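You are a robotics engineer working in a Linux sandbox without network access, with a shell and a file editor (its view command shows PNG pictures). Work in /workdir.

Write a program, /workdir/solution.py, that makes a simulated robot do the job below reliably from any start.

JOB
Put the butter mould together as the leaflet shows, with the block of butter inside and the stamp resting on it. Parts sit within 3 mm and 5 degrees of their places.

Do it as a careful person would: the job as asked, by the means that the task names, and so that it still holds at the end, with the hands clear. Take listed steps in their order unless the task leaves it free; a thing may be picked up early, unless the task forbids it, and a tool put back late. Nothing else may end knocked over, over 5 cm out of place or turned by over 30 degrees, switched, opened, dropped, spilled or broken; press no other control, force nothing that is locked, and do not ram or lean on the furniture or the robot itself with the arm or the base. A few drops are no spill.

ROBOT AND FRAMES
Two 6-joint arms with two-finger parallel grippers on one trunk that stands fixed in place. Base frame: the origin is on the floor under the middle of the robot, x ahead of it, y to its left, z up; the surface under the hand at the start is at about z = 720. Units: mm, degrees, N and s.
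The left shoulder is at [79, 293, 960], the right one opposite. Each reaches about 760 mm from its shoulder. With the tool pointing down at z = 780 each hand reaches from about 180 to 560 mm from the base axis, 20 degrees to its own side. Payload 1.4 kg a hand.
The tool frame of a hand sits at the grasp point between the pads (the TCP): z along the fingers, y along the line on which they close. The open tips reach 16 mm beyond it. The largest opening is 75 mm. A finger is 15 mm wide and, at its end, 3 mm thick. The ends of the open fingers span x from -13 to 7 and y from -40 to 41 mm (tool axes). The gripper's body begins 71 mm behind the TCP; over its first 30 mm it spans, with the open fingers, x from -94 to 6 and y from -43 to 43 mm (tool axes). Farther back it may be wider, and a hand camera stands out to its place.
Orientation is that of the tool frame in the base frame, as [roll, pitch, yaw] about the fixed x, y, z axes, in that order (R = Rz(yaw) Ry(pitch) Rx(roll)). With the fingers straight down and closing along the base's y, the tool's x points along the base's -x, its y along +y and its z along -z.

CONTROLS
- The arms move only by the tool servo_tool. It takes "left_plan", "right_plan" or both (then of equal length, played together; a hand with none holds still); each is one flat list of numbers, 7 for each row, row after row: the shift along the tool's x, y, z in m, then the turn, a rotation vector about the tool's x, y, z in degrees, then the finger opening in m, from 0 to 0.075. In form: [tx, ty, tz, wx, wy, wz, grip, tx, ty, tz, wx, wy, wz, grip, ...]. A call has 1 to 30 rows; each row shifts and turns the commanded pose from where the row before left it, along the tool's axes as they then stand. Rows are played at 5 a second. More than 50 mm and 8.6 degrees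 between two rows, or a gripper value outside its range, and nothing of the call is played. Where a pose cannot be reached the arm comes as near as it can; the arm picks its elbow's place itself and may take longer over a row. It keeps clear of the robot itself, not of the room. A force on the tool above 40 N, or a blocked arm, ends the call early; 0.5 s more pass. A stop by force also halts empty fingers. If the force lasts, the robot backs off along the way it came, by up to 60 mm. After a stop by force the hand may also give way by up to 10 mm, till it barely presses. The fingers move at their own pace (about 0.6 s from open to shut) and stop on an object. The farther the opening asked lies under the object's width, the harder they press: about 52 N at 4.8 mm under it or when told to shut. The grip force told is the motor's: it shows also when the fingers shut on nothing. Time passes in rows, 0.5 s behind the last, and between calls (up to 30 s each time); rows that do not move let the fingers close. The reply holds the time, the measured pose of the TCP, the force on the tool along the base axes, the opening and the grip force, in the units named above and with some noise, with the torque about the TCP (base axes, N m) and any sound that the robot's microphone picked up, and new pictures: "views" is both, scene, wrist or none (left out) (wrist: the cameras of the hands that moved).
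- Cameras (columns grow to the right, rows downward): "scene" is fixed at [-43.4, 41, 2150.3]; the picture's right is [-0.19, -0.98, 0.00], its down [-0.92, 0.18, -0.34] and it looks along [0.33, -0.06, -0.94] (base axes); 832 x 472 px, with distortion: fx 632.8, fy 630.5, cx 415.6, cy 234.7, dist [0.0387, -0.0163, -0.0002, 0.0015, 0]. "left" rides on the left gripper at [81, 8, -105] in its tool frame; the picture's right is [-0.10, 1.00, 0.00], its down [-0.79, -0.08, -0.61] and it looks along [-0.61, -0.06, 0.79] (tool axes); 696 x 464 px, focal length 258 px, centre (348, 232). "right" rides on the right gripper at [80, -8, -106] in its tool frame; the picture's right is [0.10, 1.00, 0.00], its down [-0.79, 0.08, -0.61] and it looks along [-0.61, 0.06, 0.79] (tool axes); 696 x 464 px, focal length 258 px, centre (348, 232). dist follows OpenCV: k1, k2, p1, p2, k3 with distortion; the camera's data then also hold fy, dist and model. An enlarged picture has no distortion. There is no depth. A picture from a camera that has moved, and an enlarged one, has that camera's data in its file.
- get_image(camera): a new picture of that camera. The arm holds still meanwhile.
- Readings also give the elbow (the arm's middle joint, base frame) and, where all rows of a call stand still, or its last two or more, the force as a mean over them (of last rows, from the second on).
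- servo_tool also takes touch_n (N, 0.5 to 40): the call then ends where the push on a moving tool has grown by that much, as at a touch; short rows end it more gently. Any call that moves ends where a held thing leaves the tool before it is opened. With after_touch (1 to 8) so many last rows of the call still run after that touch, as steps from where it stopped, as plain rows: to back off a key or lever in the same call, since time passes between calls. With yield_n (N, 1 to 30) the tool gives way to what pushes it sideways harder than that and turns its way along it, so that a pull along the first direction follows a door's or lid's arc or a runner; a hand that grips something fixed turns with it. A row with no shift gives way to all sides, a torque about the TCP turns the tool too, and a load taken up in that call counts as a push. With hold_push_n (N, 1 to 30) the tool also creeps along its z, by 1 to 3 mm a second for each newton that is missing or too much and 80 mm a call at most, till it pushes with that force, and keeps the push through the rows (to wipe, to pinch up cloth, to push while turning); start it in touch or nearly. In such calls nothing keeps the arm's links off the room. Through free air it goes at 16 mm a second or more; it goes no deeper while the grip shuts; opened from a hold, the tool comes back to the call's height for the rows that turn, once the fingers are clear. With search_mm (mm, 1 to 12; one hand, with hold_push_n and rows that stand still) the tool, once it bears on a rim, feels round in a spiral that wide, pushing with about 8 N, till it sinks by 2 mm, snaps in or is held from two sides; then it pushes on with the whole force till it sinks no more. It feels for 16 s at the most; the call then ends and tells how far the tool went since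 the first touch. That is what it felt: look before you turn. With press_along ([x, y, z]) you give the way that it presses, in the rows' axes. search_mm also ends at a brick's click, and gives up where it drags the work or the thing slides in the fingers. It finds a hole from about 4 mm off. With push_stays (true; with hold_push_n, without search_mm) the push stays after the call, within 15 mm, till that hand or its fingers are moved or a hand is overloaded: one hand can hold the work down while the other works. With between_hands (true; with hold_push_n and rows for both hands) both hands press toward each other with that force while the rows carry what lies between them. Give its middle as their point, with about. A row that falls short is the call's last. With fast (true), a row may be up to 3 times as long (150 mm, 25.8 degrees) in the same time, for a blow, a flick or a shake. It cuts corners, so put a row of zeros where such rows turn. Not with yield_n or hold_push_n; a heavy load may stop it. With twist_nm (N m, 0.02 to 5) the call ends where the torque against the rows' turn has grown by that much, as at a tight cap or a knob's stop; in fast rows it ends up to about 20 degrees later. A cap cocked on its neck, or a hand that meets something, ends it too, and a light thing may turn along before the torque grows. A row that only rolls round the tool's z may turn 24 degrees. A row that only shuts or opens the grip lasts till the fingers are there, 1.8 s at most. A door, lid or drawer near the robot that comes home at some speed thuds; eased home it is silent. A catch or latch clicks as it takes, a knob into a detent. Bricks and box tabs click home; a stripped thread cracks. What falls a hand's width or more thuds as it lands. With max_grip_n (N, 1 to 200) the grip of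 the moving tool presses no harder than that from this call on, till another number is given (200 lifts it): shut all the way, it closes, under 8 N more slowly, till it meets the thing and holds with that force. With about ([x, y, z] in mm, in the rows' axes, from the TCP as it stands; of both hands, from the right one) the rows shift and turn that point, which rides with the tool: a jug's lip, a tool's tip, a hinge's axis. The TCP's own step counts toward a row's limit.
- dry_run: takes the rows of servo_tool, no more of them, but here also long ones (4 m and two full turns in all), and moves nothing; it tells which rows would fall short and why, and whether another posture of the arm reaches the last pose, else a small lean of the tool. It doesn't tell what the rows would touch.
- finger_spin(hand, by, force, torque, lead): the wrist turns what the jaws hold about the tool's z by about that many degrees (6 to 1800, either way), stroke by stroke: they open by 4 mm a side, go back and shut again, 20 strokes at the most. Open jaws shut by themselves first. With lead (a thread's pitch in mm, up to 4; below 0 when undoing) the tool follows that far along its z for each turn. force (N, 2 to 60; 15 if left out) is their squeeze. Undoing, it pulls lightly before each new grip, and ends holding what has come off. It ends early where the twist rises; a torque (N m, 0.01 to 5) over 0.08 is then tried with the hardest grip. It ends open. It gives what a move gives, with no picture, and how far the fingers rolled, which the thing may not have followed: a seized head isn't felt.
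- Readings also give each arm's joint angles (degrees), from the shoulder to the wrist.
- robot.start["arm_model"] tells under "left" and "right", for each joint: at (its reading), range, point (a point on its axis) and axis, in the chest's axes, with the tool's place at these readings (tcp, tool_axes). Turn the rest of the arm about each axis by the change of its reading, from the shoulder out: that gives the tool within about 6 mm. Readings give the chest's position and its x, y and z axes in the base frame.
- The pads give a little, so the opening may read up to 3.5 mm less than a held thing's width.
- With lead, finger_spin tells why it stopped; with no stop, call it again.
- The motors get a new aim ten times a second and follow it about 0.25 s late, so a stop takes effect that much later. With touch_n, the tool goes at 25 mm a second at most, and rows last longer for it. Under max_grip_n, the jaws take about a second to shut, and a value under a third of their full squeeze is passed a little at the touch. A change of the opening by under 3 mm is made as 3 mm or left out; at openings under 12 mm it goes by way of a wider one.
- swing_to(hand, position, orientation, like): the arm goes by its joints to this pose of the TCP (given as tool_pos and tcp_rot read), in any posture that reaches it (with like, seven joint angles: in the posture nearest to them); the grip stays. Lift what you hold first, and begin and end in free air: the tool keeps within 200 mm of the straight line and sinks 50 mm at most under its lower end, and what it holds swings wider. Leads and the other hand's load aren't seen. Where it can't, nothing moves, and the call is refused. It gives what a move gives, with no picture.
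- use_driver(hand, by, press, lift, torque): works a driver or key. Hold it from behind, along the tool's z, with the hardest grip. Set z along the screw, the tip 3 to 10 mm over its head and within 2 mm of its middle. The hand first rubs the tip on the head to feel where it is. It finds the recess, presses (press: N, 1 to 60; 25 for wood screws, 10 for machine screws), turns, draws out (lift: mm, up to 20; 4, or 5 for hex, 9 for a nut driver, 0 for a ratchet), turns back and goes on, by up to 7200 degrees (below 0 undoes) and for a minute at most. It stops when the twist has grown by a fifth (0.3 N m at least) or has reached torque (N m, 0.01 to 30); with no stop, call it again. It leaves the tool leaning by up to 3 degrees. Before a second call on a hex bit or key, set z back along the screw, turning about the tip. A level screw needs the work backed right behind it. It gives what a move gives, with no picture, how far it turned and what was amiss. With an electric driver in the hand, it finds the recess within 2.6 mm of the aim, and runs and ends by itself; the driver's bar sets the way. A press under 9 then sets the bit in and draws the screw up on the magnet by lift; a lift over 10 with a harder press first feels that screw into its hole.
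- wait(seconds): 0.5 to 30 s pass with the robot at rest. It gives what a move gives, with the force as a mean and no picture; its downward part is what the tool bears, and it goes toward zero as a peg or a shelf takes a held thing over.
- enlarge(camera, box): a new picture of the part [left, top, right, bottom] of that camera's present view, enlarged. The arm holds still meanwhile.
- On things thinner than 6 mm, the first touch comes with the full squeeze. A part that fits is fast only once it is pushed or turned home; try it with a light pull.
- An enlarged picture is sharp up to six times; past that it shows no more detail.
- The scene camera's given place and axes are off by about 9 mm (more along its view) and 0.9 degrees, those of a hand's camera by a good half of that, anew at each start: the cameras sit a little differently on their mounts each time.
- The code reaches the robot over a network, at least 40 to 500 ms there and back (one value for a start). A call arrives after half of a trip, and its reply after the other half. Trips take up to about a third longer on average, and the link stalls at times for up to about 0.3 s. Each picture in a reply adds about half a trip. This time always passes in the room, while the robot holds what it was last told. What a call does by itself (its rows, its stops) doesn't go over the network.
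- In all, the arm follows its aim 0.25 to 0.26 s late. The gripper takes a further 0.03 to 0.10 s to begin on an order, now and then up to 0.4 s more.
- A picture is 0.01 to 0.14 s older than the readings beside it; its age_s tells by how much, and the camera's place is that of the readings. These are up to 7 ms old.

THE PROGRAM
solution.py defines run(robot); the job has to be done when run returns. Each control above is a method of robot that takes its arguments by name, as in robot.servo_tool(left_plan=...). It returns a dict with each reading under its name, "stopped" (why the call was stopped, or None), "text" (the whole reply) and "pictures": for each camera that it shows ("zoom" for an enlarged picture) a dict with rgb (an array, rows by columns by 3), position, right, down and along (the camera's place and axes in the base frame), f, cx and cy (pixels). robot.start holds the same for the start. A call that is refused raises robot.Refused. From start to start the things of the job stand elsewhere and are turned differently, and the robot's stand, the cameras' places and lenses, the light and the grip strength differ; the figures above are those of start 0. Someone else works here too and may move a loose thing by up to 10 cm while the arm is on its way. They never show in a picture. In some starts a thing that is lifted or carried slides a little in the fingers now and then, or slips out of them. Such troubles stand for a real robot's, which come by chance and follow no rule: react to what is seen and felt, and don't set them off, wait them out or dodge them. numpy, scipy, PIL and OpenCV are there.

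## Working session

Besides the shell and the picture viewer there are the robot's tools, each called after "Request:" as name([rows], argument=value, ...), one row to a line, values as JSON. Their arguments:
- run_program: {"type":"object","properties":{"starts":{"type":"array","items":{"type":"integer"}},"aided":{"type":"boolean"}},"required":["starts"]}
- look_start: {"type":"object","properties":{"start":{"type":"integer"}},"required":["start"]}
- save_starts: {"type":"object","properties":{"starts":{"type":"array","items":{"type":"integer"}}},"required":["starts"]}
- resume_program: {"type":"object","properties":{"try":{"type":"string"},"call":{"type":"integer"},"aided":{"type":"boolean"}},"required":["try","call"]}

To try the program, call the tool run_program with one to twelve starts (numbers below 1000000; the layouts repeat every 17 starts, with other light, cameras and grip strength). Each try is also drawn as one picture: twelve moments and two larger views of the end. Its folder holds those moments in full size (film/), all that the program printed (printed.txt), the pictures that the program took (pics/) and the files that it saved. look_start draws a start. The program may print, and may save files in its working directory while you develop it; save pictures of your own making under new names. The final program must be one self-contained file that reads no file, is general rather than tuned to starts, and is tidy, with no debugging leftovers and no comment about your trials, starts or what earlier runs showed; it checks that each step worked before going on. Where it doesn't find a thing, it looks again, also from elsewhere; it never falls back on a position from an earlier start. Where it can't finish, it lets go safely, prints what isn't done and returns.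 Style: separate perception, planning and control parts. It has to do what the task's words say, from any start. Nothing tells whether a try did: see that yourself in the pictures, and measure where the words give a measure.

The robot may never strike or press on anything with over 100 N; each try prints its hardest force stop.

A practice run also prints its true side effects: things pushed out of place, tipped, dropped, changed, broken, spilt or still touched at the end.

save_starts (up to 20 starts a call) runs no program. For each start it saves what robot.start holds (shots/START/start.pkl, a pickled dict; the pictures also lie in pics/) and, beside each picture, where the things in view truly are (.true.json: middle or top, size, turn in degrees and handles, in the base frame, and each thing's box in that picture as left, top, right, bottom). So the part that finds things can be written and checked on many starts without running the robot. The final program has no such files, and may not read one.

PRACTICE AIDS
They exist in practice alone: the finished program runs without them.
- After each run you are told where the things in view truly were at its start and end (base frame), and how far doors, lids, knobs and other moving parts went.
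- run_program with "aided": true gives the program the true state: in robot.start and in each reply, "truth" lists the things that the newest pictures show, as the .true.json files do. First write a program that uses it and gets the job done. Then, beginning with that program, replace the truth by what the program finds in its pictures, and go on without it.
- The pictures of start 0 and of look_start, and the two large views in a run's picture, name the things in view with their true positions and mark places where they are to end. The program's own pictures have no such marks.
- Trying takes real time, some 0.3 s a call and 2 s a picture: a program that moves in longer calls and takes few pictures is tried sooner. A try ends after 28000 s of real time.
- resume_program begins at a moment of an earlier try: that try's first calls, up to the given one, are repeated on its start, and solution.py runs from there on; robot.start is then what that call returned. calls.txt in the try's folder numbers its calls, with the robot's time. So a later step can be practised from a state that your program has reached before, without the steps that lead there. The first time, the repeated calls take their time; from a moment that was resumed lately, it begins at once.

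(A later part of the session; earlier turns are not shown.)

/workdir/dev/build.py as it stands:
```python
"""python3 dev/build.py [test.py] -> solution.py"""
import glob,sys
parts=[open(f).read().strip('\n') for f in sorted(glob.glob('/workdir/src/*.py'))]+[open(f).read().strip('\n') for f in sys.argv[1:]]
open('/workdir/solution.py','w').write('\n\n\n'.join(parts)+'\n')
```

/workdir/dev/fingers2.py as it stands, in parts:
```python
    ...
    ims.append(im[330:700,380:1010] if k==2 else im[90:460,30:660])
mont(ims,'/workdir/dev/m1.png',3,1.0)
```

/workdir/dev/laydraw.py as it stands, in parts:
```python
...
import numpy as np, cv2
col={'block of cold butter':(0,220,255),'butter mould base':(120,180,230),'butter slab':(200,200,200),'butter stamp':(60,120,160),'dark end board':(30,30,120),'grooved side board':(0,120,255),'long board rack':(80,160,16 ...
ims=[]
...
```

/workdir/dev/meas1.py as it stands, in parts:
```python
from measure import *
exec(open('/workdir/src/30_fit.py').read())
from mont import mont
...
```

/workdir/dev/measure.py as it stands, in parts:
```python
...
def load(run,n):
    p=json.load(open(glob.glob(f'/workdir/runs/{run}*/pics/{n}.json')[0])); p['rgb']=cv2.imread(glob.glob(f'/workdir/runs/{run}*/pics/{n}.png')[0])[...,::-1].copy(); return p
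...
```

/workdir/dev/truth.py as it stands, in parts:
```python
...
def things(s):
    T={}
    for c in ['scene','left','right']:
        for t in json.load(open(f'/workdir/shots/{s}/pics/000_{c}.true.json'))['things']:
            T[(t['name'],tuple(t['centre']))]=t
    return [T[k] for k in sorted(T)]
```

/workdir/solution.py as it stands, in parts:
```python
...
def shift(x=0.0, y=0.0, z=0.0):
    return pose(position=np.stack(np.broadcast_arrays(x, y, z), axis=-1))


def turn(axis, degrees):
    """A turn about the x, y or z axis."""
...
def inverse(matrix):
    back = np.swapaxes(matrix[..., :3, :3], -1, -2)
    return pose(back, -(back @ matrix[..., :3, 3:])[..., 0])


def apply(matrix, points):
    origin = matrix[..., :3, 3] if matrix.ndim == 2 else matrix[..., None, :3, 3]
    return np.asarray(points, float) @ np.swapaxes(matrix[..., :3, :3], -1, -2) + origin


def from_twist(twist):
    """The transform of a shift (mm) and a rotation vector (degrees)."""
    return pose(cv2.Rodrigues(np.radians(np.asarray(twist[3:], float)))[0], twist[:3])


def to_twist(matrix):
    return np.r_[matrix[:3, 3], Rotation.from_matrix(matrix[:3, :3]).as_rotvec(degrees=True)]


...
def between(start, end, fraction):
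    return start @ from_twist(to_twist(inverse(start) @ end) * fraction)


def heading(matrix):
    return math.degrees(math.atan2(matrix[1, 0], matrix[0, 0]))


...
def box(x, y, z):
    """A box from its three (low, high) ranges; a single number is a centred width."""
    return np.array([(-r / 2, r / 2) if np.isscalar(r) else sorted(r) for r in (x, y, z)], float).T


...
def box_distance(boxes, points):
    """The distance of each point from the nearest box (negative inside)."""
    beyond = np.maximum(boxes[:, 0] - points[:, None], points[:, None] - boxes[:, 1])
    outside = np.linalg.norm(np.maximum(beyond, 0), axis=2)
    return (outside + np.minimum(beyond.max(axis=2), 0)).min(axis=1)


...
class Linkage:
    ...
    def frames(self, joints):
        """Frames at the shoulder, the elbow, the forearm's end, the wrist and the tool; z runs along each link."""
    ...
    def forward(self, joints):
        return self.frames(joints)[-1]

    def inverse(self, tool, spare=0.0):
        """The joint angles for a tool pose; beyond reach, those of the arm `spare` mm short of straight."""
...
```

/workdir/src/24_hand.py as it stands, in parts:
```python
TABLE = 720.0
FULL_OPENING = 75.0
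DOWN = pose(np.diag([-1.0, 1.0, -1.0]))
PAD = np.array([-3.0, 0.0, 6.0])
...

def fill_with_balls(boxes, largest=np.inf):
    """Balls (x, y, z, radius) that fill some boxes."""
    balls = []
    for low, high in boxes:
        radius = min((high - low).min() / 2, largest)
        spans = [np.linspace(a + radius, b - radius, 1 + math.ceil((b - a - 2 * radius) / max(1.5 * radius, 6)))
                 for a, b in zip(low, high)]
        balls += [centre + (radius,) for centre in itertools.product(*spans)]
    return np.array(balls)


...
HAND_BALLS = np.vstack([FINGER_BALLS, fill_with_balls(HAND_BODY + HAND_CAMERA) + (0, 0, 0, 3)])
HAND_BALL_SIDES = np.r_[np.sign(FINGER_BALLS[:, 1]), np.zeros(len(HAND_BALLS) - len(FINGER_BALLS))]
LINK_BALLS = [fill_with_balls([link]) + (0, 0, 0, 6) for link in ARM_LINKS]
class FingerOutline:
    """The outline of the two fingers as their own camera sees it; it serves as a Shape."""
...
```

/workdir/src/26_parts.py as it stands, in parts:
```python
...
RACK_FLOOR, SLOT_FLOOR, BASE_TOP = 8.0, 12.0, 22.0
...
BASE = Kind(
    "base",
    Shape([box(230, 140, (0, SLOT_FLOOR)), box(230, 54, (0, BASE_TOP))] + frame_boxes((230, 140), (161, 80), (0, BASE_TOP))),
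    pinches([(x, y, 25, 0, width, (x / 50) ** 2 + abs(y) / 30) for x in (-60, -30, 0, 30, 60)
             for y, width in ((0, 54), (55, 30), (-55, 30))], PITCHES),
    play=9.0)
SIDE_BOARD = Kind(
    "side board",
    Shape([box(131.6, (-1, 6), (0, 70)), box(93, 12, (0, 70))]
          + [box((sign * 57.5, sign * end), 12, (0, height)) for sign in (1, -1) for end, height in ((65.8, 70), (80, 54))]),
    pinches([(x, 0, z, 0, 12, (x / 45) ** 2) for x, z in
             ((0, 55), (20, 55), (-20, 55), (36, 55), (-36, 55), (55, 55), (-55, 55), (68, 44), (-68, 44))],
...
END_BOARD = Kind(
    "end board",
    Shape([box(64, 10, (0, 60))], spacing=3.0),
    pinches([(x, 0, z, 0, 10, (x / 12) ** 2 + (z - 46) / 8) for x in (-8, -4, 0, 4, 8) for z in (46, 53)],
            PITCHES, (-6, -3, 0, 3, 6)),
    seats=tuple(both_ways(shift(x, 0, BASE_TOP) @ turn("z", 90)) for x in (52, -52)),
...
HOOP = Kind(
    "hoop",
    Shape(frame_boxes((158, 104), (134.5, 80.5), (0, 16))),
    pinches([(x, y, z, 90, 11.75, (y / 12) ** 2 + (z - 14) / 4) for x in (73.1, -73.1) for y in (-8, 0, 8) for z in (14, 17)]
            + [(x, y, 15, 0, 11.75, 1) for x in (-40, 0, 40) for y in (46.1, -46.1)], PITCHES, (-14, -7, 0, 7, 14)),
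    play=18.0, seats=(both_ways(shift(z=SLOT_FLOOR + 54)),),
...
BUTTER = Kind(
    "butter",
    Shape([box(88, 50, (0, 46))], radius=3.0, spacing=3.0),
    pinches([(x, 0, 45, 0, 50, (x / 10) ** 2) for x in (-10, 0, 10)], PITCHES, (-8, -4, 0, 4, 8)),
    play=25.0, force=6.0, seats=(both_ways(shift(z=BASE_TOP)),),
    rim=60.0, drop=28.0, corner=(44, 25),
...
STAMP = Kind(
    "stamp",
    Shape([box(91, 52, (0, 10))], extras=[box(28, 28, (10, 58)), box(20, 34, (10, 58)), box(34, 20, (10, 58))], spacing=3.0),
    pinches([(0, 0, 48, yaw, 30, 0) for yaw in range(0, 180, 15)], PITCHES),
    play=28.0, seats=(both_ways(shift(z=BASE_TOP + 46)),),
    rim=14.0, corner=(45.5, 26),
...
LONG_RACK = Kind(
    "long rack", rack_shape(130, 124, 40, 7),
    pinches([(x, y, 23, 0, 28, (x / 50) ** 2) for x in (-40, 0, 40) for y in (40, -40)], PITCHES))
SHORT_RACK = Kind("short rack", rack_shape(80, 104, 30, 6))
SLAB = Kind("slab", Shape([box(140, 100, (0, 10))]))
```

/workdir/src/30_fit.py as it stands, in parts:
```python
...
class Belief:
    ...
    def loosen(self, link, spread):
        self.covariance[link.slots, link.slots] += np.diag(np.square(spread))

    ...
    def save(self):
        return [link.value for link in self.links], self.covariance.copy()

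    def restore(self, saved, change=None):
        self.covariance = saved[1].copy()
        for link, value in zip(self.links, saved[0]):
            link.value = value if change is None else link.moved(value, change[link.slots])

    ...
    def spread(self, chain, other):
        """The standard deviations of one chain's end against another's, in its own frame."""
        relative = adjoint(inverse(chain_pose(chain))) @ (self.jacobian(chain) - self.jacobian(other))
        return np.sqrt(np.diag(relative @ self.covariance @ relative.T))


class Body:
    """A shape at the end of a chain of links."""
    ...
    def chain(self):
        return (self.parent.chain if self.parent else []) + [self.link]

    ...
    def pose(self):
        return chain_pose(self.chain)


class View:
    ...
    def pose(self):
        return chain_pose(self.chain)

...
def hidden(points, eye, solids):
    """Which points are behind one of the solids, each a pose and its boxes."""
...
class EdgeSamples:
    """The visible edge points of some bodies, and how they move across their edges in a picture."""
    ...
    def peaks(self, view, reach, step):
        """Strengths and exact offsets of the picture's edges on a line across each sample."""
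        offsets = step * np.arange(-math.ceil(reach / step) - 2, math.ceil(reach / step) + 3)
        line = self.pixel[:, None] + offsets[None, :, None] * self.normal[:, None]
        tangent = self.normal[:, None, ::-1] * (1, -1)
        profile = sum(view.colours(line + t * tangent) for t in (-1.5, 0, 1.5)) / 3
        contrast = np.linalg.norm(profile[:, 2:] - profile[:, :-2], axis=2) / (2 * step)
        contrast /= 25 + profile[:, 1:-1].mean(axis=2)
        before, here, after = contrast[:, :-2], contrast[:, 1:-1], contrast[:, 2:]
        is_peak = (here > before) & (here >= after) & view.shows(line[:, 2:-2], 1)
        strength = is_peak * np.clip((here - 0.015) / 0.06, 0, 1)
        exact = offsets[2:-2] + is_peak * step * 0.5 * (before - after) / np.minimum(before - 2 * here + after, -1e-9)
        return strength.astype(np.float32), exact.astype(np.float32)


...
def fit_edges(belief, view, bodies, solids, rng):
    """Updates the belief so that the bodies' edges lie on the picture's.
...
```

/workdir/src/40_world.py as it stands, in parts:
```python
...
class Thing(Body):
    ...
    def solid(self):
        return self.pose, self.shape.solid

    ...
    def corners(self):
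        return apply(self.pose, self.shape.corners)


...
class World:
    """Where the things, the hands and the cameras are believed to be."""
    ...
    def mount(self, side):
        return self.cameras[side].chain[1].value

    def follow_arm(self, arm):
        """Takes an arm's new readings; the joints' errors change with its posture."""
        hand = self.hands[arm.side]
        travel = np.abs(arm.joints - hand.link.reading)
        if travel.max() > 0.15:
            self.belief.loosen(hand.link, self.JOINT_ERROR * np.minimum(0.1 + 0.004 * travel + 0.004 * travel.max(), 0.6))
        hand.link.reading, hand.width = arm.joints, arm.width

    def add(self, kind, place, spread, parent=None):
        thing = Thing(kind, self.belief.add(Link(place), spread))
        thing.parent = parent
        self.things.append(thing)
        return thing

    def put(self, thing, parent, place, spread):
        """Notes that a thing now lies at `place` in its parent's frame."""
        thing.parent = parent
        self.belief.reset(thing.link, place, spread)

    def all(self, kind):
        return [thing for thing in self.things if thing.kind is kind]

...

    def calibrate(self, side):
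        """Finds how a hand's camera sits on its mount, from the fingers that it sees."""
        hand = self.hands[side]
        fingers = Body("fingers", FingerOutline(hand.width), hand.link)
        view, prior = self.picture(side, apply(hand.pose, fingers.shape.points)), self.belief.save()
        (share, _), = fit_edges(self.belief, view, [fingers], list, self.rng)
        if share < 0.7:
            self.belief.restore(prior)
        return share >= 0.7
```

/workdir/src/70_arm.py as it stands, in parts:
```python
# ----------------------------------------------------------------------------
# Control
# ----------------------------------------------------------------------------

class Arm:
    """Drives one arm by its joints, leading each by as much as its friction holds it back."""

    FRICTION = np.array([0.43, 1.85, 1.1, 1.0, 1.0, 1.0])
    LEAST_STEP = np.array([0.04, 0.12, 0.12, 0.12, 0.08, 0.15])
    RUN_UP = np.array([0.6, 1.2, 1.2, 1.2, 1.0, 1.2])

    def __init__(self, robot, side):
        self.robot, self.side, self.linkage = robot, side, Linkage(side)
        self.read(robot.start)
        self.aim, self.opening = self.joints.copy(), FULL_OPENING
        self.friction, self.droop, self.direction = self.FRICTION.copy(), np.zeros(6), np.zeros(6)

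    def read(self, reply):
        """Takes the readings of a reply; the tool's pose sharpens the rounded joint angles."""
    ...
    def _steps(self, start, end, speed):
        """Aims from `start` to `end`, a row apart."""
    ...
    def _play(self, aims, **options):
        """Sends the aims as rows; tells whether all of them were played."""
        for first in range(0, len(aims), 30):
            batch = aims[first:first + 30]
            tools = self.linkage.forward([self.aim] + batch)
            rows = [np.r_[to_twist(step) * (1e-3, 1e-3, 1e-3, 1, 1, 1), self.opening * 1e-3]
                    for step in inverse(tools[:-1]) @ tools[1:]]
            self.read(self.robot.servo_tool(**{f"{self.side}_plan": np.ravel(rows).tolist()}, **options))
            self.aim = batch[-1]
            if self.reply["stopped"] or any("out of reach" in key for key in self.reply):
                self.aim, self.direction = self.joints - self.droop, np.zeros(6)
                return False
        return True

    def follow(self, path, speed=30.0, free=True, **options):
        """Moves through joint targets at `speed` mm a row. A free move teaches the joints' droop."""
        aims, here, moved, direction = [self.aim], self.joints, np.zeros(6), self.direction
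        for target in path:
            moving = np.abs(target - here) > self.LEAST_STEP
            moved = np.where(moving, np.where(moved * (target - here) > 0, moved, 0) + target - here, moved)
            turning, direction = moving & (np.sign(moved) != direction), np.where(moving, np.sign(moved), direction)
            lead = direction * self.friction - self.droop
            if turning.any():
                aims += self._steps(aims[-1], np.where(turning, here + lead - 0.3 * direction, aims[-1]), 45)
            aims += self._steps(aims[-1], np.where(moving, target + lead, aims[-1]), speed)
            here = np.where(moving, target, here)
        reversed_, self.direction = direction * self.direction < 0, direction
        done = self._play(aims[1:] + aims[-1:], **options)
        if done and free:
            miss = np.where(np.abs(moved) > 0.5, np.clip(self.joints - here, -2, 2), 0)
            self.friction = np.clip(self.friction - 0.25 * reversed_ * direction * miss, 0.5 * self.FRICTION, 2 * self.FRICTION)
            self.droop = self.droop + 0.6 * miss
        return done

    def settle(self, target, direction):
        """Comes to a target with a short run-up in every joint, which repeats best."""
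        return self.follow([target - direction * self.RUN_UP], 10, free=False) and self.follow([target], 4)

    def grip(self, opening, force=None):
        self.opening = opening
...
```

```bash
cd /workdir && python3 - <<'EOF'
s=open('src/30_fit.py').read()
s=s.replace('''        contrast /= 25 + profile[:, 1:-1].mean(axis=2)
''','')
s=s.replace('''        strength = is_peak * np.clip((here - 0.015) / 0.06, 0, 1)
''','''        strength = is_peak * np.clip((here / (25 + profile[:, 2:-2].mean(axis=2)) - 0.015) / 0.06, 0, 1)
''')
open('src/30_fit.py','w').write(s)
s=open('src/40_world.py').read()
a=s.index('    def calibrate(')
s=s[:a]+'''    def calibrate(self, side, view):
        """Finds how a hand's camera sits on its mount, from the fingers that it sees."""
        hand, prior = self.hands[side], self.belief.save()
        fingers = Body("fingers", FingerOutline(hand.width), hand.link)
        (share, _), = fit_edges(self.belief, view, [fingers], list, self.rng)
        if share < 0.7:
            self.belief.restore(prior)
        self.belief.loosen(view.chain[1], (0.3, 0.3, 0.4, 0.1, 0.1, 0.1))
        return share >= 0.7
'''
open('src/40_world.py','w').write(s)
s=open('src/24_hand.py').read()
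s=s.replace('def fill_with_balls(boxes, largest=np.inf):','def fill_with_balls(boxes):').replace('radius = min((high - low).min() / 2, largest)','radius = (high - low).min() / 2').replace('max(1.5 * radius, 6)','max(1.5 * radius, 14)')
open('src/24_hand.py','w').write(s)
s=open('src/20_shape.py').read()
open('src/20_shape.py','w').write('''# ----------------------------------------------------------------------------
# Models of the robot and of the parts
# ----------------------------------------------------------------------------

'''+s)
s=open('src/30_fit.py').read()
open('src/30_fit.py','w').write('''# ----------------------------------------------------------------------------
# Perception
# ----------------------------------------------------------------------------

'''+s)
EOF
cat > src/60_plan.py <<'EOF'
# ----------------------------------------------------------------------------
# Planning
# ----------------------------------------------------------------------------

Carry = collections.namedtuple("Carry", "cost side grasp target")
ROBOT_BODY = (np.eye(4), np.array([box((-250, 130), 330, (0, 1500)), box((-20, 120), (240, 360), (0, 1010)),
                                   box((-20, 120), (-360, -240), (0, 1010))]))


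def other(side):
    return "left" if side == "right" else "right"


def placed_balls(frames, balls):
    centres = apply(frames, balls[..., :3])
    return np.concatenate([centres, np.broadcast_to(balls[..., 3:], centres.shape[:-1] + (1,))], axis=-1)


def hand_balls(tools, openings):
    apart = np.multiply.outer(np.multiply.outer(openings, HAND_BALL_SIDES / 2), (0, 1, 0, 0))
    return placed_balls(tools, HAND_BALLS + apart)


def clearance(balls, solids, enough=60.0):
    """For each set of balls, the gap to the table or the nearest solid."""
    flat = balls.reshape(-1, 4)
    gaps = np.minimum(flat[:, 2] - flat[:, 3] - TABLE, enough)
    for frame, boxes in solids:
        local = apply(inverse(frame), flat[:, :3])
        beyond = np.maximum(boxes[:, 0].min(axis=0) - local, local - boxes[:, 1].max(axis=0)).max(axis=1)
        near = np.flatnonzero(beyond - flat[:, 3] < gaps)
        gaps[near] = np.minimum(gaps[near], box_distance(boxes, local[near]) - flat[near, 3])
    return gaps.reshape(balls.shape[:-1]).min(axis=-1, initial=enough)


def penalty(margin, least, ample):
    """Nothing for an ample margin, 4 for the least that will do, and no way below it."""
    return np.where(margin < least, np.inf, 4 * (np.maximum(ample - margin, 0) / (ample - least)) ** 2)


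def reach_cost(linkage, tools):
    return penalty(linkage.margin(linkage.inverse(tools)), 4, 24)


def release_opening(width):
    return np.minimum(width + 9, FULL_OPENING)


@functools.cache
def seat_costs(kind):
    """How cramped the hand is in the mould, for each grasp: one array for each pose of each seat."""
    earlier = [(seat[0], step.shape.solid) for step in STEPS[:STEPS.index(kind)] for seat in step.seats]
    costs = []
    for seat in kind.seats:
        others = [(another[0], kind.shape.solid) for another in kind.seats if another is not seat]
        mould = [(shift(z=TABLE) @ frame, boxes) for frame, boxes in [(np.eye(4), BASE.shape.solid)] + earlier + others]
        costs.append([penalty(clearance(hand_balls(shift(z=TABLE + kind.drop) @ place @ kind.grasps.held,
                                                   release_opening(kind.grasps.width)), mould), 0.5, 5) for place in seat])
    return costs


def entry_poses(kind, signs):
    """The poses, against its seat, through which a part goes in with the given corner first."""
    x, y, z, pitch, roll = np.array(kind.entry, float).T
    corner = np.multiply(signs, kind.corner)
    return (shift(corner[0] + signs[0] * x, corner[1] + signs[1] * y, z)
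            @ turn("y", signs[0] * pitch) @ turn("x", -signs[1] * roll) @ shift(*-corner))


class Planner:
    """Chooses grasps, places and routes. It works in true joint angles and moves nothing."""

    def __init__(self, world):
        self.world = world

    def solids(self, without=()):
        return [thing.solid for thing in self.world.things if thing not in without]

    def gaps(self, side, joints, opening=None):
        """The room round an arm and its load in some postures."""
        hand = self.world.hands[side]
        *links, _, tools = hand.linkage.frames(joints)
        loads = [thing for thing in self.world.things if thing.parent is hand]
        balls = [hand_balls(tools, hand.width if opening is None else opening)]
        balls += [placed_balls(tools @ load.link.value, fill_with_balls(load.shape.solid)) for load in loads]
        body = clearance(np.concatenate(balls, axis=-2), [ROBOT_BODY] + hand.solids()[:0])
        balls = np.concatenate(balls + [placed_balls(*pair) for pair in zip(links, LINK_BALLS)], axis=-2)
        partner = clearance(balls + (0, 0, 1000, 0), [(shift(z=1000) @ frame, boxes) for frame, boxes
                                                      in self.world.hands[other(side)].solids()], 100) - 25
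        return np.minimum(np.minimum(body, partner), clearance(balls, self.solids(loads)))

    def is_clear(self, side, path):
        """Whether a path keeps its distance; it may begin and end close to things."""
        linkage = self.world.hands[side].linkage
        joints = np.vstack([np.linspace(a, b, 2 + int(np.abs(b - a).max() / 2)) for a, b in zip(path, path[1:])])
        gaps, points = self.gaps(side, joints), linkage.forward(joints)[:, :3, 3]
        needed = [gaps[end] - 2 + 0.25 * np.linalg.norm(points - points[end], axis=1) for end in (0, -1)]
        return bool((gaps >= np.minimum(np.minimum(*needed), 25)).all())

    def within_reach(self, side, tools):
        """The joint angles for some tool poses, or the nearest that the arm can take."""
        linkage = self.world.hands[side].linkage
        return np.clip(linkage.inverse(tools, spare=2.0), linkage.LOW, linkage.HIGH)

    def route(self, side, goal):
        """Joint targets that lead to `goal` over everything, or None."""
        hand = self.world.hands[side]
        ends = hand.linkage.forward([hand.joints, goal])
        detours = [[]]
        for height in (840, 880, 920, 960, 1020):
            lifted = shift(z=np.maximum(height - ends[:, 2, 3], 0)) @ ends
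            detours.append(list(np.clip(hand.linkage.inverse(lifted, spare=8.0), hand.linkage.LOW, hand.linkage.HIGH)))
        for _ in range(40):
            first, last = detours[self.world.rng.integers(2, 6)]
            middle = (first + last) / 2 + self.world.rng.normal(size=6) * (10, 15, 20, 20, 20, 10)
            detours.append([first, np.clip(middle, hand.linkage.LOW + 3, hand.linkage.HIGH - 3), last])
        return next((vias + [goal] for vias in detours if self.is_clear(side, [hand.joints] + vias + [goal])), None)

    def take_costs(self, thing, side, place=None):
        """The cost of each grasp on a thing where it lies, or at `place`."""
        grasps, place = thing.kind.grasps, thing.pose if place is None else place
        tools = place @ grasps.taken
        costs = grasps.cost + reach_cost(self.world.hands[side].linkage, tools)
        open_ = np.flatnonzero(np.isfinite(costs))
        balls = hand_balls(tools[open_], np.minimum(grasps.width[open_] + thing.kind.play, FULL_OPENING))
        costs[open_] += penalty(clearance(balls, self.solids([thing]) + [(place, thing.shape.solid), ROBOT_BODY]), 1.0, 6)
        return costs

    def seat_options(self, kind, side, base, seats, take):
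        """The cost of carrying by each grasp to each pose of some seats; `base` may be an array of poses."""
        linkage, options = self.world.hands[side].linkage, []
        for seat in seats:
            for place, cramped in zip(kind.seats[seat], seat_costs(kind)[seat]):
                usable = np.flatnonzero(take + cramped < np.min(take + cramped) + 8)
                costs = (take + cramped)[usable] + np.maximum(*(
                    reach_cost(linkage, base[..., None, :, :] @ shift(z=height) @ place @ kind.grasps.held[usable])
                    for height in (kind.drop, kind.rim + 6)))
                options.append((place, usable, costs))
        return options

    def carry_to_mould(self, part, seats):
        """The best way to bring a part straight to one of some seats."""
        base, grasps, carries = self.world.all(BASE)[0], part.kind.grasps, [Carry(np.inf, None, None, None)]
        around = self.solids([part, base] + [thing for thing in self.world.things if thing.parent is base])
        for side in self.world.hands:
            for place, usable, costs in self.seat_options(part.kind, side, base.pose, seats, self.take_costs(part, side)):
                tools = base.pose @ shift(z=part.kind.drop) @ place @ grasps.held[usable]
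                costs = costs + penalty(clearance(hand_balls(tools, grasps.width[usable]), around), 8, 25)
                carries += [Carry(cost, side, grasp, place) for cost, grasp in zip(costs, usable)]
        return min(carries, key=lambda carry: carry.cost)

    def entries(self, part, side, seat):
        """The ways into a seat for a held part, as poses in the base's frame; the best first."""
        base, hand, ranked = self.world.all(BASE)[0], self.world.hands[side], []
        grip = inverse(part.link.value)
        for signs in itertools.product((1, -1), repeat=2):
            poses = seat @ entry_poses(part.kind, signs)
            tools = base.pose @ poses[:-1] @ grip
            room = clearance(hand_balls(tools, hand.width), self.solids([part])).min()
            lever = np.linalg.norm(np.multiply(signs, part.kind.corner) - grip[:2, 3])
            margin = hand.linkage.margin(hand.linkage.inverse(tools)).min()
            ranked.append((penalty(max(margin, 0), 0, 20) + 10 * (margin < 0) + penalty(max(room, -4), -4, 4) + lever / 60, poses))
        return [poses for _, poses in sorted(ranked, key=lambda pair: pair[0])]

    def viewpoints(self, side, points, distance, elevation, avoid=()):
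        """Postures from which a hand's camera sees some points well; the best first."""
        hand, target = self.world.hands[side], points.mean(axis=0)
        azimuth, rise, away, roll = np.array(list(itertools.product(
            range(0, 360, 15), (25, 40, 55, 70, 85), (1, 1.3, 1.7), range(0, 360, 30)))).T
        cameras = (shift(*target) @ turn("z", azimuth) @ turn("y", 90 + rise) @ shift(z=-distance * away)
                   @ turn("z", roll) @ turn("x", -20))
        tools = cameras @ inverse(self.world.mount(side))
        joints = hand.linkage.inverse(tools)
        costs = (penalty(hand.linkage.margin(joints), 8, 30) + ((rise - elevation) / 20) ** 2 + 3 * (away - 1)
                 + np.abs(joints - hand.joints).max(axis=1) / 100)
        best = np.argsort(costs)[:min(150, np.isfinite(costs).sum())]
        gaps = np.minimum(self.gaps(side, joints[best]), clearance(hand_balls(tools[best], hand.width), avoid, 200) - 60)
        costs[best] += penalty(gaps, 35, 60)
        blockers = list(avoid) or self.world.hands[other(side)].solids()
        for index in best[np.isfinite(costs[best])]:
            costs[index] += 10 * hidden(points, cameras[index, :3, 3], blockers).mean()
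        return [joints[index] for index in sorted(best, key=costs.__getitem__) if np.isfinite(costs[index])]

EOF
cat >> src/26_parts.py <<'EOF'
STEPS = (SIDE_BOARD, END_BOARD, HOOP, BUTTER, STAMP)
EOF
python3 - <<'EOF'
s=open('/workdir/src/70_arm.py').read()
a=s.index('    def follow(')
s=s[:a]+'''    def follow(self, path, speed=30.0, free=True, **options):
        """Moves through joint targets at `speed` mm a row. A free move teaches the joints' droop."""
        aims, here, moved, direction = [self.aim], self.joints, np.zeros(6), self.direction
        for target in np.clip(path, self.linkage.LOW + 1, self.linkage.HIGH - 1.5):
            moving = np.abs(target - here) > self.LEAST_STEP
            moved = np.where(moving, np.where(moved * (target - here) > 0, moved, 0) + target - here, moved)
            turning, direction = moving & (np.sign(moved) != direction), np.where(moving, np.sign(moved), direction)
            lead = direction * self.friction - self.droop
            if turning.any():
                aims += self._steps(aims[-1], np.where(turning, here + lead - 0.3 * direction, aims[-1]), 45)
            aims += self._steps(aims[-1], np.where(moving, target + lead, aims[-1]), speed)
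            here = np.where(moving, target, here)
        self.doubt += (0.02 * np.abs(here - self.joints).max()) ** 2 + 0.01
        self.direction, done = direction, self._play(aims[1:] + aims[-1:], **options)
        if done and free:
            gain = np.where(np.abs(moved) > 0.4, self.doubt / (self.doubt + 0.1), 0)
            self.droop = self.droop + gain * np.clip(self.joints - here, -2, 2)
            self.doubt *= 1 - gain
        return done

    def grip(self, opening, force=None):
        self.opening = opening
        options = {} if force is None else {"max_grip_n": force}
        return self._play([self.aim] * 3, **options)
'''
s=s.replace("    RUN_UP = np.array([0.6, 1.2, 1.2, 1.2, 1.0, 1.2])\n","")
s=s.replace("self.friction, self.droop, self.direction = self.FRICTION.copy(), np.zeros(6), np.zeros(6)","self.droop, self.doubt, self.direction = np.zeros(6), np.ones(6), np.zeros(6)")
s=s.replace("self.friction","self.FRICTION").replace("[0.43, 1.85, 1.1, 1.0, 1.0, 1.0]","[0.42, 1.7, 1.1, 0.9, 0.85, 0.75]")
s=s.replace("self.aim, self.direction = self.joints - self.droop, np.zeros(6)","self.aim, self.doubt, self.direction = self.joints - self.droop, np.ones(6), np.zeros(6)")
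open('/workdir/src/70_arm.py','w').write(s)
EOF
cat > src/80_skills.py <<'EOF'
class Mishap(Exception):
    """A step did not go as planned."""


class Skills:
    """What the hands can do, each with its check."""

    def __init__(self, robot):
        self.arms = {side: Arm(robot, side) for side in ("left", "right")}
        self.world = World(robot, self.arms)
        self.planner = Planner(self.world)

    # Moving

    def follow(self, side, path, speed=30.0, free=True):
        arm = self.arms[side]
        done = arm.follow(np.array(path) - self.world.hands[side].link.value, speed, free)
        self.world.follow_arm(arm)
        if not done:
            raise Mishap(f"the {side} arm was stopped: {arm.reply['stopped'] or 'out of reach'}")

    def travel(self, side, goal):
        path = self.planner.route(side, goal)
        if path is None:
            raise Mishap(f"the {side} arm has no free way")
        self.follow(side, path)

    def glide(self, side, tools, speed=8.0, free=False):
        """Moves the tool on straight lines through some poses."""
        tools, dense = [self.world.hands[side].pose] + list(tools), []
        for start, end in zip(tools, tools[1:]):
            count = 1 + int(np.linalg.norm(end[:3, 3] - start[:3, 3]) / 25)
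            dense += [between(start, end, (step + 1) / count) for step in range(count)]
        self.follow(side, self.planner.within_reach(side, np.array(dense)), speed, free)

    def settle(self, side, tool, point, tolerance):
        """Comes down to a pose from just above, again until a point on the tool is within tolerance."""
        hand = self.world.hands[side]
        above, target = self.planner.within_reach(side, shift(z=(7, 0)) @ tool)
        for _ in range(5):
            self.follow(side, [above, target], 5)
            miss = apply(hand.pose, point) - apply(hand.linkage.forward(target), point)
            if np.linalg.norm(miss * (1, 1, 0.6)) < tolerance:
                return

    def grip(self, side, opening, force=None):
        self.arms[side].grip(opening, force)
        self.world.follow_arm(self.arms[side])

    def watch(self, side, points, distance, elevation, avoid=()):
        """Brings a hand's camera to where it sees some points."""
        for goal in self.planner.viewpoints(side, points, distance, elevation, avoid)[:8]:
            path = self.planner.route(side, goal)
            if path:
                return self.follow(side, path)
        raise Mishap(f"the {side} hand finds no place to look from")

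    # Handling

    def family(self, thing):
        """A thing with what it stands in, and whatever else stands in that."""
        root = thing.parent if isinstance(thing.parent, Thing) else thing
        return [root] + [member for member in self.world.things if member.parent is root]

    def see(self, camera, thing):
        support = self.world.look(camera, self.family(thing))[thing]
        if support is None or support < self.world.GOOD_FIT:
            raise Mishap(f"the {thing.name} is not where it was")

    def take(self, thing, side, grasp):
        """Closes a hand on a thing."""
        kind, hand = thing.kind, self.world.hands[side]
        taken, width = kind.grasps.taken[grasp], kind.grasps.width[grasp]
        self.grip(side, min(width + kind.play, FULL_OPENING), 200)
        self.travel(side, self.planner.within_reach(side, shift(z=25) @ thing.pose @ taken @ shift(z=-45)))
        self.see(side, thing)
        self.glide(side, [shift(z=12) @ thing.pose @ taken @ shift(z=-24)], 12, free=True)
        self.see(side, thing)
        self.settle(side, shift(z=12) @ thing.pose @ taken @ shift(z=-16), PAD, 2.0)
        self.glide(side, [thing.pose @ taken], 6)
        self.see(side, thing)
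        self.grip(side, 0, kind.force)
        if abs(hand.width - width + 1) > 4:
            raise Mishap(f"the fingers did not close on the {thing.name}")
        found = to_twist(inverse(taken) @ inverse(thing.pose) @ hand.pose)
        grip = kind.grasps.held[grasp] @ from_twist(found * (1, 0, 1, 0, 1, 0))
        self.world.put(thing, hand, inverse(grip), (1.5, 1.5, 1.5, 1.5, 1.5, 1.5))

    def lift(self, thing, side):
        hand = self.world.hands[side]
        self.glide(side, [shift(z=26) @ hand.pose], 6)
        self.see(side, thing)

    def insert(self, part, side, seat):
        """Puts a held part into its seat."""
        world, base, hand = self.world, self.world.all(BASE)[0], self.world.hands[side]
        members = self.family(base) + [part]

        def tool(place):
            return base.pose @ place @ inverse(part.link.value)

        def look():
            focus = np.vstack([part.corners, apply(base.pose @ seat, part.shape.corners)])
            world.look(side, members, focus)
            world.look(other(side), members, np.vstack([focus, base.corners]))

        poses = self.planner.entries(part, side, seat)[0]
        hover = self.planner.within_reach(side, tool(shift(z=22) @ poses[0]))
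        self.watch(other(side), apply(base.pose @ seat, part.shape.corners), 300, 35, hand.solids(hover))
        self.travel(side, hover)
        look()
        lowest = part.shape.corners[apply(poses[0], part.shape.corners)[:, 2].argmin()]
        for height in (8, 0, 0, 0):
            self.settle(side, tool(shift(z=height) @ poses[0]), apply(part.link.value, lowest), 1.0)
            look()
            miss = apply(inverse(base.pose) @ part.pose, lowest) - apply(poses[0], lowest)
            if height == 0 and np.linalg.norm(miss * (1, 1, 0.5)) < 1.5:
                break
        for place in poses[1:]:
            self.glide(side, [tool(place)], 4)
            world.belief.loosen(base.link, (1, 1, 0, 0, 0, 0.5))
            world.belief.loosen(part.link, (0.3, 0.1, 0.3, 0.2, 0.5, 0.2))
            look()
            self.report(part, seat, place)
        self.grip(side, float(release_opening(hand.width + 2)))
        world.put(part, base, shift(z=-part.kind.drop) @ inverse(base.pose) @ part.pose, (1.5, 1.5, 2, 2, 2, 1))
        self.glide(side, [shift(z=20) @ hand.pose @ shift(z=-25)], 8)
        look()
        self.report(part, seat, seat)

EOF
cat > dev/harness.py <<'EOF'
import pickle,time,os
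np.set_printoptions(precision=2,suppress=True,linewidth=200)
COUNT=[0]
def overlay(world,camera,view,bodies,sup):
    im=np.clip(view.image,0,255).astype(np.uint8)[...,::-1].copy()
    S=EdgeSamples(world.belief,view,bodies,world.solids(camera))
    for u in S.pixel: cv2.circle(im,tuple(np.int32(u*16)),12,(255,255,0),-1,cv2.LINE_AA,4)
    cv2.putText(im,f"{COUNT[0]} {camera} "+' '.join('%s=%s'%(b.name[:4],'-' if v is None else '%.2f'%v) for b,v in sup.items()),(4,14),0,0.45,(255,255,255),1)
    cv2.imwrite('ov_%03d.jpg'%COUNT[0],im,[cv2.IMWRITE_JPEG_QUALITY,85])
_fit=World.fit
def fit(self,camera,view,bodies):
    before={s:h.link.value.copy() for s,h in self.hands.items()}
    sup=_fit(self,camera,view,bodies); COUNT[0]+=1; overlay(self,camera,view,bodies,sup)
    print('  look',COUNT[0],camera,' '.join('%s=%s'%(b.name[:4],'-' if v is None else '%.2f'%v) for b,v in sup.items()),(self.hands[camera].link.value if camera in self.hands else ''))
    return sup
World.fit=fit
def report(self,part,seat,place):
    base=self.world.all(BASE)[0]; rel=inverse(seat)@inverse(base.pose)@part.pose
    print('REL',to_twist(rel),'wanted',to_twist(inverse(seat)@place),'sd',self.world.belief.spread(part.chain,base.chain),'base',base.pose[:2,3],'%.1f'%heading(base.pose))
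Skills.report=report
def seed(world,truth,noise=1.0):
    T=lambda t,z,dy=0:shift(t['centre'][0],t['centre'][1],z)@turn('z',t['yaw']+dy)
    by=collections.defaultdict(list)
    for t in truth: by[t['name']].append(t)
    flat=(4,4,0.3,0.15,0.15,2)
    for name,kind in (('butter mould base',BASE),('mould hoop',HOOP),('butter stamp',STAMP),('butter slab',SLAB)):
        for t in by[name][:1]: world.add(kind,T(t,720),flat)
    for t in by['block of cold butter'][:1]:
        world.add(BUTTER,T(t,t['centre'][2]-23),(4,4,2,1+t['tilt']/2,1+t['tilt']/2,2))
    for name,rk,kind,dy,gap in (('grooved side board',LONG_RACK,SIDE_BOARD,0,40),('dark end board',SHORT_RACK,END_BOARD,90,30)):
        B=by[name]; c=np.mean([t['centre'] for t in B],0)
        rack=world.add(rk,T(dict(centre=c,yaw=B[0]['yaw']),720,dy),flat)
        for s in (1,-1): world.add(kind,shift(0,s*gap,RACK_FLOOR),(2,0.6,0.2,0.8,0.2,0.4),rack)
def truth_of(start):
    s=pickle.load(open('/workdir/dev/truth.pkl','rb')); return s[start%17]
EOF
python3 - <<'EOF'
import sys; sys.path.insert(0,'/workdir/dev')
from truth import things
L=[[{k:t[k] for k in('name','centre','yaw','tilt')} for t in things(s)] for s in range(17)]
open('/workdir/dev/layouts.py','w').write('LAYOUTS='+repr(L)+'\n')
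for s,l in enumerate(L): print(s,len(l),sorted(set(['butter mould base','mould hoop','butter stamp','butter slab','block of cold butter'])-set(t['name'] for t in l)),sum('side' in t['name'] for t in l),sum('end b' in t['name'] for t in l))
EOF
cat > dev/t_plan.py <<'EOF'
import sys,pickle,time; sys.path.insert(0,'/workdir')
from solution import *
for s in range(17):
    st=pickle.load(open(f'/workdir/shots/{s}/start.pkl','rb'))
    class R: start=st
    k=Skills(R); seed(k.world,LAYOUTS[s]); t=time.time(); o=[]
    for kind in STEPS:
        for part in k.world.all(kind):
            c=k.planner.carry_to_mould(part,range(len(kind.seats)))
            tk=[k.planner.take_costs(part,h).min() for h in ('left','right')]
            o.append('%s %4.1f%s(%4.1f,%4.1f)'%(kind.name[:2],c.cost,(c.side or '-')[0],*tk))
    print('%2d'%s,' '.join(o),'%.1fs'%(time.time()-t))
EOF
python3 dev/build.py dev/layouts.py dev/harness.py && python3 dev/t_plan.py
```

```text
0 11 [] 2 2
1 11 [] 2 2
2 10 [] 2 2
3 11 [] 2 2
4 11 [] 2 2
5 11 [] 2 2
6 11 [] 2 2
7 11 [] 2 2
8 10 [] 2 2
9 12 [] 2 2
10 11 [] 2 2
11 10 [] 2 2
12 12 [] 2 2
13 10 [] 2 2
14 11 [] 2 2
15 11 [] 2 2
16 11 [] 2 2
 0 si  5.0l( 4.8, inf) si  0.4l( 0.4, inf) en  0.0l( 0.0, inf) en  0.0l( 0.0, 0.7) ho  4.1r( inf, 0.9) bu  1.8r( 1.8, 0.0) st  0.1r( inf, 0.0) 3.8s
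 1 si  2.3l( 1.6, 9.0) si  0.0l( 0.0, 5.4) en  0.0l( 0.0, inf) en  0.0l( 0.0, inf) ho  5.3r( inf, 2.6) bu  3.2r( 2.0, 0.4) st  0.1r( inf, 0.1) 1.3s
 2 si  inf-( 4.8, inf) si  inf-( 3.4, inf) en  3.8l( 0.1, 8.9) en  3.8l( 0.1, 2.8) ho  5.4r( inf, 0.6) bu  8.2r( 0.1, 0.0) st  2.8l( 0.1, 0.0) 1.1s
 3 si  2.8l( 1.8, inf) si  0.1l( 0.0, inf) en  0.1l( 0.0, inf) en  0.1l( 0.0, inf) ho  4.9r( inf, 1.3) bu  7.7r( inf, 0.0) st  1.0r( inf, 0.3) 1.3s
 4 si  3.9l( 3.6, inf) si  0.1l( 0.0, 7.2) en  0.1l( 0.0, 1.3) en  0.1l( 0.0, 1.0) ho  3.5r( 3.7, 0.6) bu  3.9r( inf, 0.0) st  0.4r( inf, 0.0) 1.9s
 5 si  0.0l( 0.0, inf) si  0.0l( 0.0, inf) en  0.0l( 0.0, inf) en  0.0l( 0.0, inf) ho  3.9r( inf, 0.9) bu  3.8l( 0.4, 0.1) st  1.0r( inf, 0.0) 1.8s
 6 si  inf-( inf, inf) si  2.6l( 1.7, inf) en  0.0l( 0.0, inf) en  0.0l( 0.0, inf) ho  3.7r( inf, 0.6) bu  5.0r( 2.8, 1.0) st  0.4r( inf, 0.0) 1.1s
 7 si  inf-( inf, inf) si  0.2l( 0.2, inf) en  0.1l( 0.0, inf) en  0.1l( 0.0, inf) ho  3.5r( inf, 0.6) bu  4.9r( 2.8, 0.1) st  0.6r( 4.0, 0.0) 1.1s
 8 si  inf-( inf, inf) si  6.0l( 5.9, 4.9) en  2.0l( 0.0, inf) en  2.0l( 0.0, inf) ho  4.9r( inf, 0.9) bu  2.2r( 0.4, 0.0) st  0.1r( inf, 0.0) 0.8s
 9 si  3.0r( 0.2, 3.0) si  1.4r( 0.0, 1.4) en  1.0r( 0.0, 1.0) en  0.2r( 0.0, 0.2) ho  3.5r( inf, 0.6) bu  3.3r( 1.8, 0.0) st  0.4r( inf, 0.0) 2.2s
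10 si  0.0l( 0.0, inf) si  0.0l( 0.0, 6.6) en  0.1l( 0.0, 8.3) en  0.1l( 0.0, 2.5) ho  3.2r( inf, 0.6) bu  2.3r( 1.9, 0.0) st  0.2r( inf, 0.0) 2.2s
11 si  inf-( 7.0, inf) si  inf-( 1.3, inf) en  1.9l( 0.0, 7.9) en  1.9l( 0.0, 2.8) ho  6.0r( inf, 1.4) bu  2.7r( 2.8, 0.0) st  0.4r( inf, 0.0) 0.9s
12 si  5.2r( 0.0, 4.3) si  2.4r( 0.0, 2.4) en  1.0r( 0.0, 1.0) en  0.4r( 0.0, 0.4) ho  3.4r( inf, 0.6) bu  0.9r( 0.0, 0.0) st  0.1r( inf, 0.0) 2.7s
13 si  5.8r( inf, 5.5) si  8.7r( 6.6, 5.6) en  inf-( 1.0, inf) en  inf-( 0.4, inf) ho  3.3r( inf, 0.6) bu  2.2r( 0.0, 0.0) st  0.1r( inf, 0.0) 0.9s
14 si  4.8r( 2.8, 4.8) si  3.0r( 0.0, 3.0) en  1.0r( 0.0, 1.0) en  0.6r( 0.0, 0.4) ho  3.7r( inf, 0.6) bu  7.7r( 0.0, 0.0) st  1.0r( inf, 0.0) 2.1s
15 si  0.6l( 0.1, inf) si  0.6l( 0.0, 3.5) en  1.9r( 0.0, 1.8) en  1.0r( 0.0, 1.0) ho  4.2r( inf, 0.9) bu  3.1r( inf, 0.0) st  0.4r( inf, 0.0) 2.0s
16 si  4.0l( 3.5, 4.1) si  0.6l( 0.0, 2.4) en  2.2l( 0.0, 2.0) en  1.0r( 0.0, 1.0) ho  5.7r( inf, 3.0) bu  2.5r( inf, 0.0) st  0.1r( inf, 0.0) 1.6s
```

```bash
cd /workdir && cat > dev/t_ins.py <<'EOF'
def layout_of(robot):
    tr=robot.start['truth']; b=[t for t in tr if t['name']=='butter mould base'][0]
    return int(np.argmin([np.linalg.norm(np.subtract([t for t in l if t['name']=='butter mould base'][0]['centre'],b['centre']))+abs([t for t in l if t['name']=='butter mould base'][0]['yaw']-b['yaw']) for l in LAYOUTS]))
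def run(robot):
    k=Skills(robot); w=k.world; seed(w,LAYOUTS[layout_of(robot)])
    for s in w.hands: print(w.calibrate(s,w.cameras[s]))
    base=w.all(BASE)[0]
    try:
        for kind in STEPS:
            seats=list(range(len(kind.seats))); parts=w.all(kind)
            while parts:
                C=[k.planner.carry_to_mould(p,seats) for p in parts]; i=int(np.argmin([c.cost for c in C])); c=C[i]; part=parts.pop(i)
                print('=====',kind.name,c.cost,c.side,to_twist(kind.grasps.taken[c.grasp]@DOWN))
                seats=[s for s in seats if not any(p is c.target for p in kind.seats[s])]
                k.watch(other(c.side),base.corners,380,35)
                k.take(part,c.side,c.grasp); k.lift(part,c.side); print('in hand',to_twist(kind.grasps.held[c.grasp]@part.link.value),w.hands[c.side].width)
                k.insert(part,c.side,c.target)
    except Mishap as e: print('MISHAP',e)
EOF
python3 dev/build.py dev/layouts.py dev/harness.py dev/t_ins.py
```

```text
(no output)
```

Request:
run_program(starts=[5], aided=true)

```text
start 5: the program ran to its end; ended at 382 s after 248 calls; force stops 0; side effects: bm hoop is still touched; bm hoop does not stay where it was left; bm side1 does not stay where it was left; bm end0 does not stay where it was left; picture: runs/011_start5/film.png
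truly, at the start (base frame, mm): butter mould base middle [434.0, 125.0, 731.0], turned -170.0 degrees; grooved side board middle [540.0, 369.0, 763.0], turned -62.0 degrees; dark end board middle [358.0, 270.0, 758.0], turned -90.0 degrees; grooved side board middle [470.0, 331.0, 763.0], turned -62.0 degrees; dark end board middle [358.0, 330.0, 758.0], turned -90.0 degrees; mould hoop middle [562.0, -239.0, 728.0], turned 94.0 degrees; block of cold butter middle [492.0, -31.0, 743.0], turned -79.0 degrees; butter stamp middle [400.0, -344.0, 749.0], turned 103.0 degrees; short board rack middle [358.0, 300.0, 732.0], turned 0.0 degrees; butter slab middle [381.0, -191.0, 725.0], turned -85.0 degrees; long board rack middle [505.0, 350.0, 732.0], turned -62.0 degrees
truly, at the end (base frame, mm): butter mould base middle [455.0, 35.0, 731.0], turned 141.0 degrees; grooved side board middle [432.0, 5.0, 767.0], turned 141.0 degrees; dark end board middle [492.0, -3.0, 777.0], turned 141.0 degrees; grooved side board middle [474.0, 57.0, 768.0], turned -39.0 degrees; dark end board middle [307.0, 90.0, 725.0], turned 157.0 degrees; mould hoop middle [447.0, 24.0, 803.0], turned 140.0 degrees; block of cold butter middle [452.0, -113.0, 743.0], turned -79.0 degrees; butter stamp middle [400.0, -344.0, 749.0], turned 103.0 degrees; butter slab middle [381.0, -191.0, 725.0], turned -85.0 degrees; butter mould leaflet middle [758.0, 68.0, 853.0], turned -79.0 degrees; short board rack middle [359.0, 297.0, 732.0], turned -1.0 degrees; long board rack middle [505.0, 350.0, 732.0], turned -62.0 degrees
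.38 end =0.89 hoop=0.82 [ 0.12 -0.83  0.84 -0.88  1.43 -1.61]
  look 107 right base=0.83 side=0.75 side=0.42 end =0.41 end =0.94 hoop=0.70 [ 0.57 -0.85  0.77 -1.42  2.19  2.64]
  look 108 left base=0.63 side=0.18 side=0.20 end =0.75 end =0.44 hoop=0.59 [ 0.13 -0.9   0.82 -0.87  1.49 -1.52]
  look 109 right base=0.86 side=0.77 side=0.48 end =0.42 end =0.19 hoop=0.71 [ 0.49 -0.84  0.89 -1.59  2.    2.49]
  look 110 left base=0.62 side=0.17 side=0.23 end =0.75 end =0.47 hoop=0.81 [ 0.14 -0.93  0.79 -0.84  1.53 -1.48]
  look 111 right base=0.93 side=0.47 side=0.37 end =0.19 end =0.94 hoop=0.70 [ 0.55 -1.01  1.12 -1.75  2.06  2.6 ]
  look 112 left base=0.63 side=0.22 side=0.41 end =0.58 end =0.71 hoop=0.73 [ 0.14 -0.94  0.79 -0.84  1.53 -1.48]
REL [ 2.85  6.57 16.91 -4.67  1.84  0.06] wanted [ 3.16  4.15 15.85 -5.    2.    0.09] sd [0.1  0.14 0.1  0.1  0.08 0.09] base [436.29 125.85] -169.9
  look 113 right base=0.94 side=0.55 side=0.48 end =0.21 end =0.99 hoop=0.70 [ 0.53 -1.02  1.21 -1.68  1.99  2.63]
  look 114 left base=0.63 side=0.19 side=0.20 end =0.55 end =0.81 hoop=0.74 [ 0.14 -0.95  0.79 -0.84  1.54 -1.47]
REL [-2.6  -0.15 14.87 -4.72  1.69 -0.14] wanted [-2.84 -2.85 13.85 -5.    2.    0.09] sd [0.09 0.11 0.1  0.1  0.08 0.08] base [436.25 125.84] -169.9
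  look 115 right base=0.97 side=0.36 side=0.44 end =0.19 end =0.92 hoop=0.77 [ 0.46 -0.98  1.27 -1.7   1.71  2.55]
  look 116 left base=0.65 side=0.44 side=0.20 end =0.40 end =0.78 hoop=0.93 [ 0.14 -0.96  0.79 -0.83  1.55 -1.46]
REL [-2.51 -1.04  5.87 -0.3  -0.11 -0.03] wanted [-2. -2.  4.  0.  0.  0.] sd [0.11 0.13 0.09 0.09 0.08 0.1 ] base [436.16 125.86] -170.0
  look 117 right base=0.99 side=0.39 side=0.12 end =0.18 end =0.92 hoop=0.87 [ 0.45 -0.97  1.24 -1.82  1.73  2.49]
  look 118 left base=0.49 side=0.36 side=0.23 end =0.49 end =0.92 hoop=0.92 [ 0.15 -0.96  0.79 -0.84  1.54 -1.45]
REL [-2.01 -0.39  0.2  -0.19 -0.25 -0.28] wanted [ 0.  0. -6.  0.  0.  0.] sd [0.13 0.14 0.11 0.1  0.09 0.12] base [435.85 126.28] -170.0
  look 119 right base=0.78 side=0.37 side=0.64 end =0.38 end =0.95 hoop=0.90 [ 0.59 -0.69  1.33 -2.24  1.43  2.51]
  look 120 left base=0.64 side=0.23 side=0.23 end =0.46 end =0.82 hoop=0.50 [ 0.16 -0.97  0.77 -0.83  1.56 -1.45]
REL [-3.9  -0.3  -1.22 -0.74 -0.64 -0.19] wanted [0. 0. 0. 0. 0. 0.] sd [0.14 0.22 0.22 0.17 0.16 0.16] base [436.11 126.  ] -170.1
===== butter 3.8022425899883965 left [ -4.87   0.    49.61   0.   -20.     0.  ]
MISHAP the left arm was stopped: out of reach
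```

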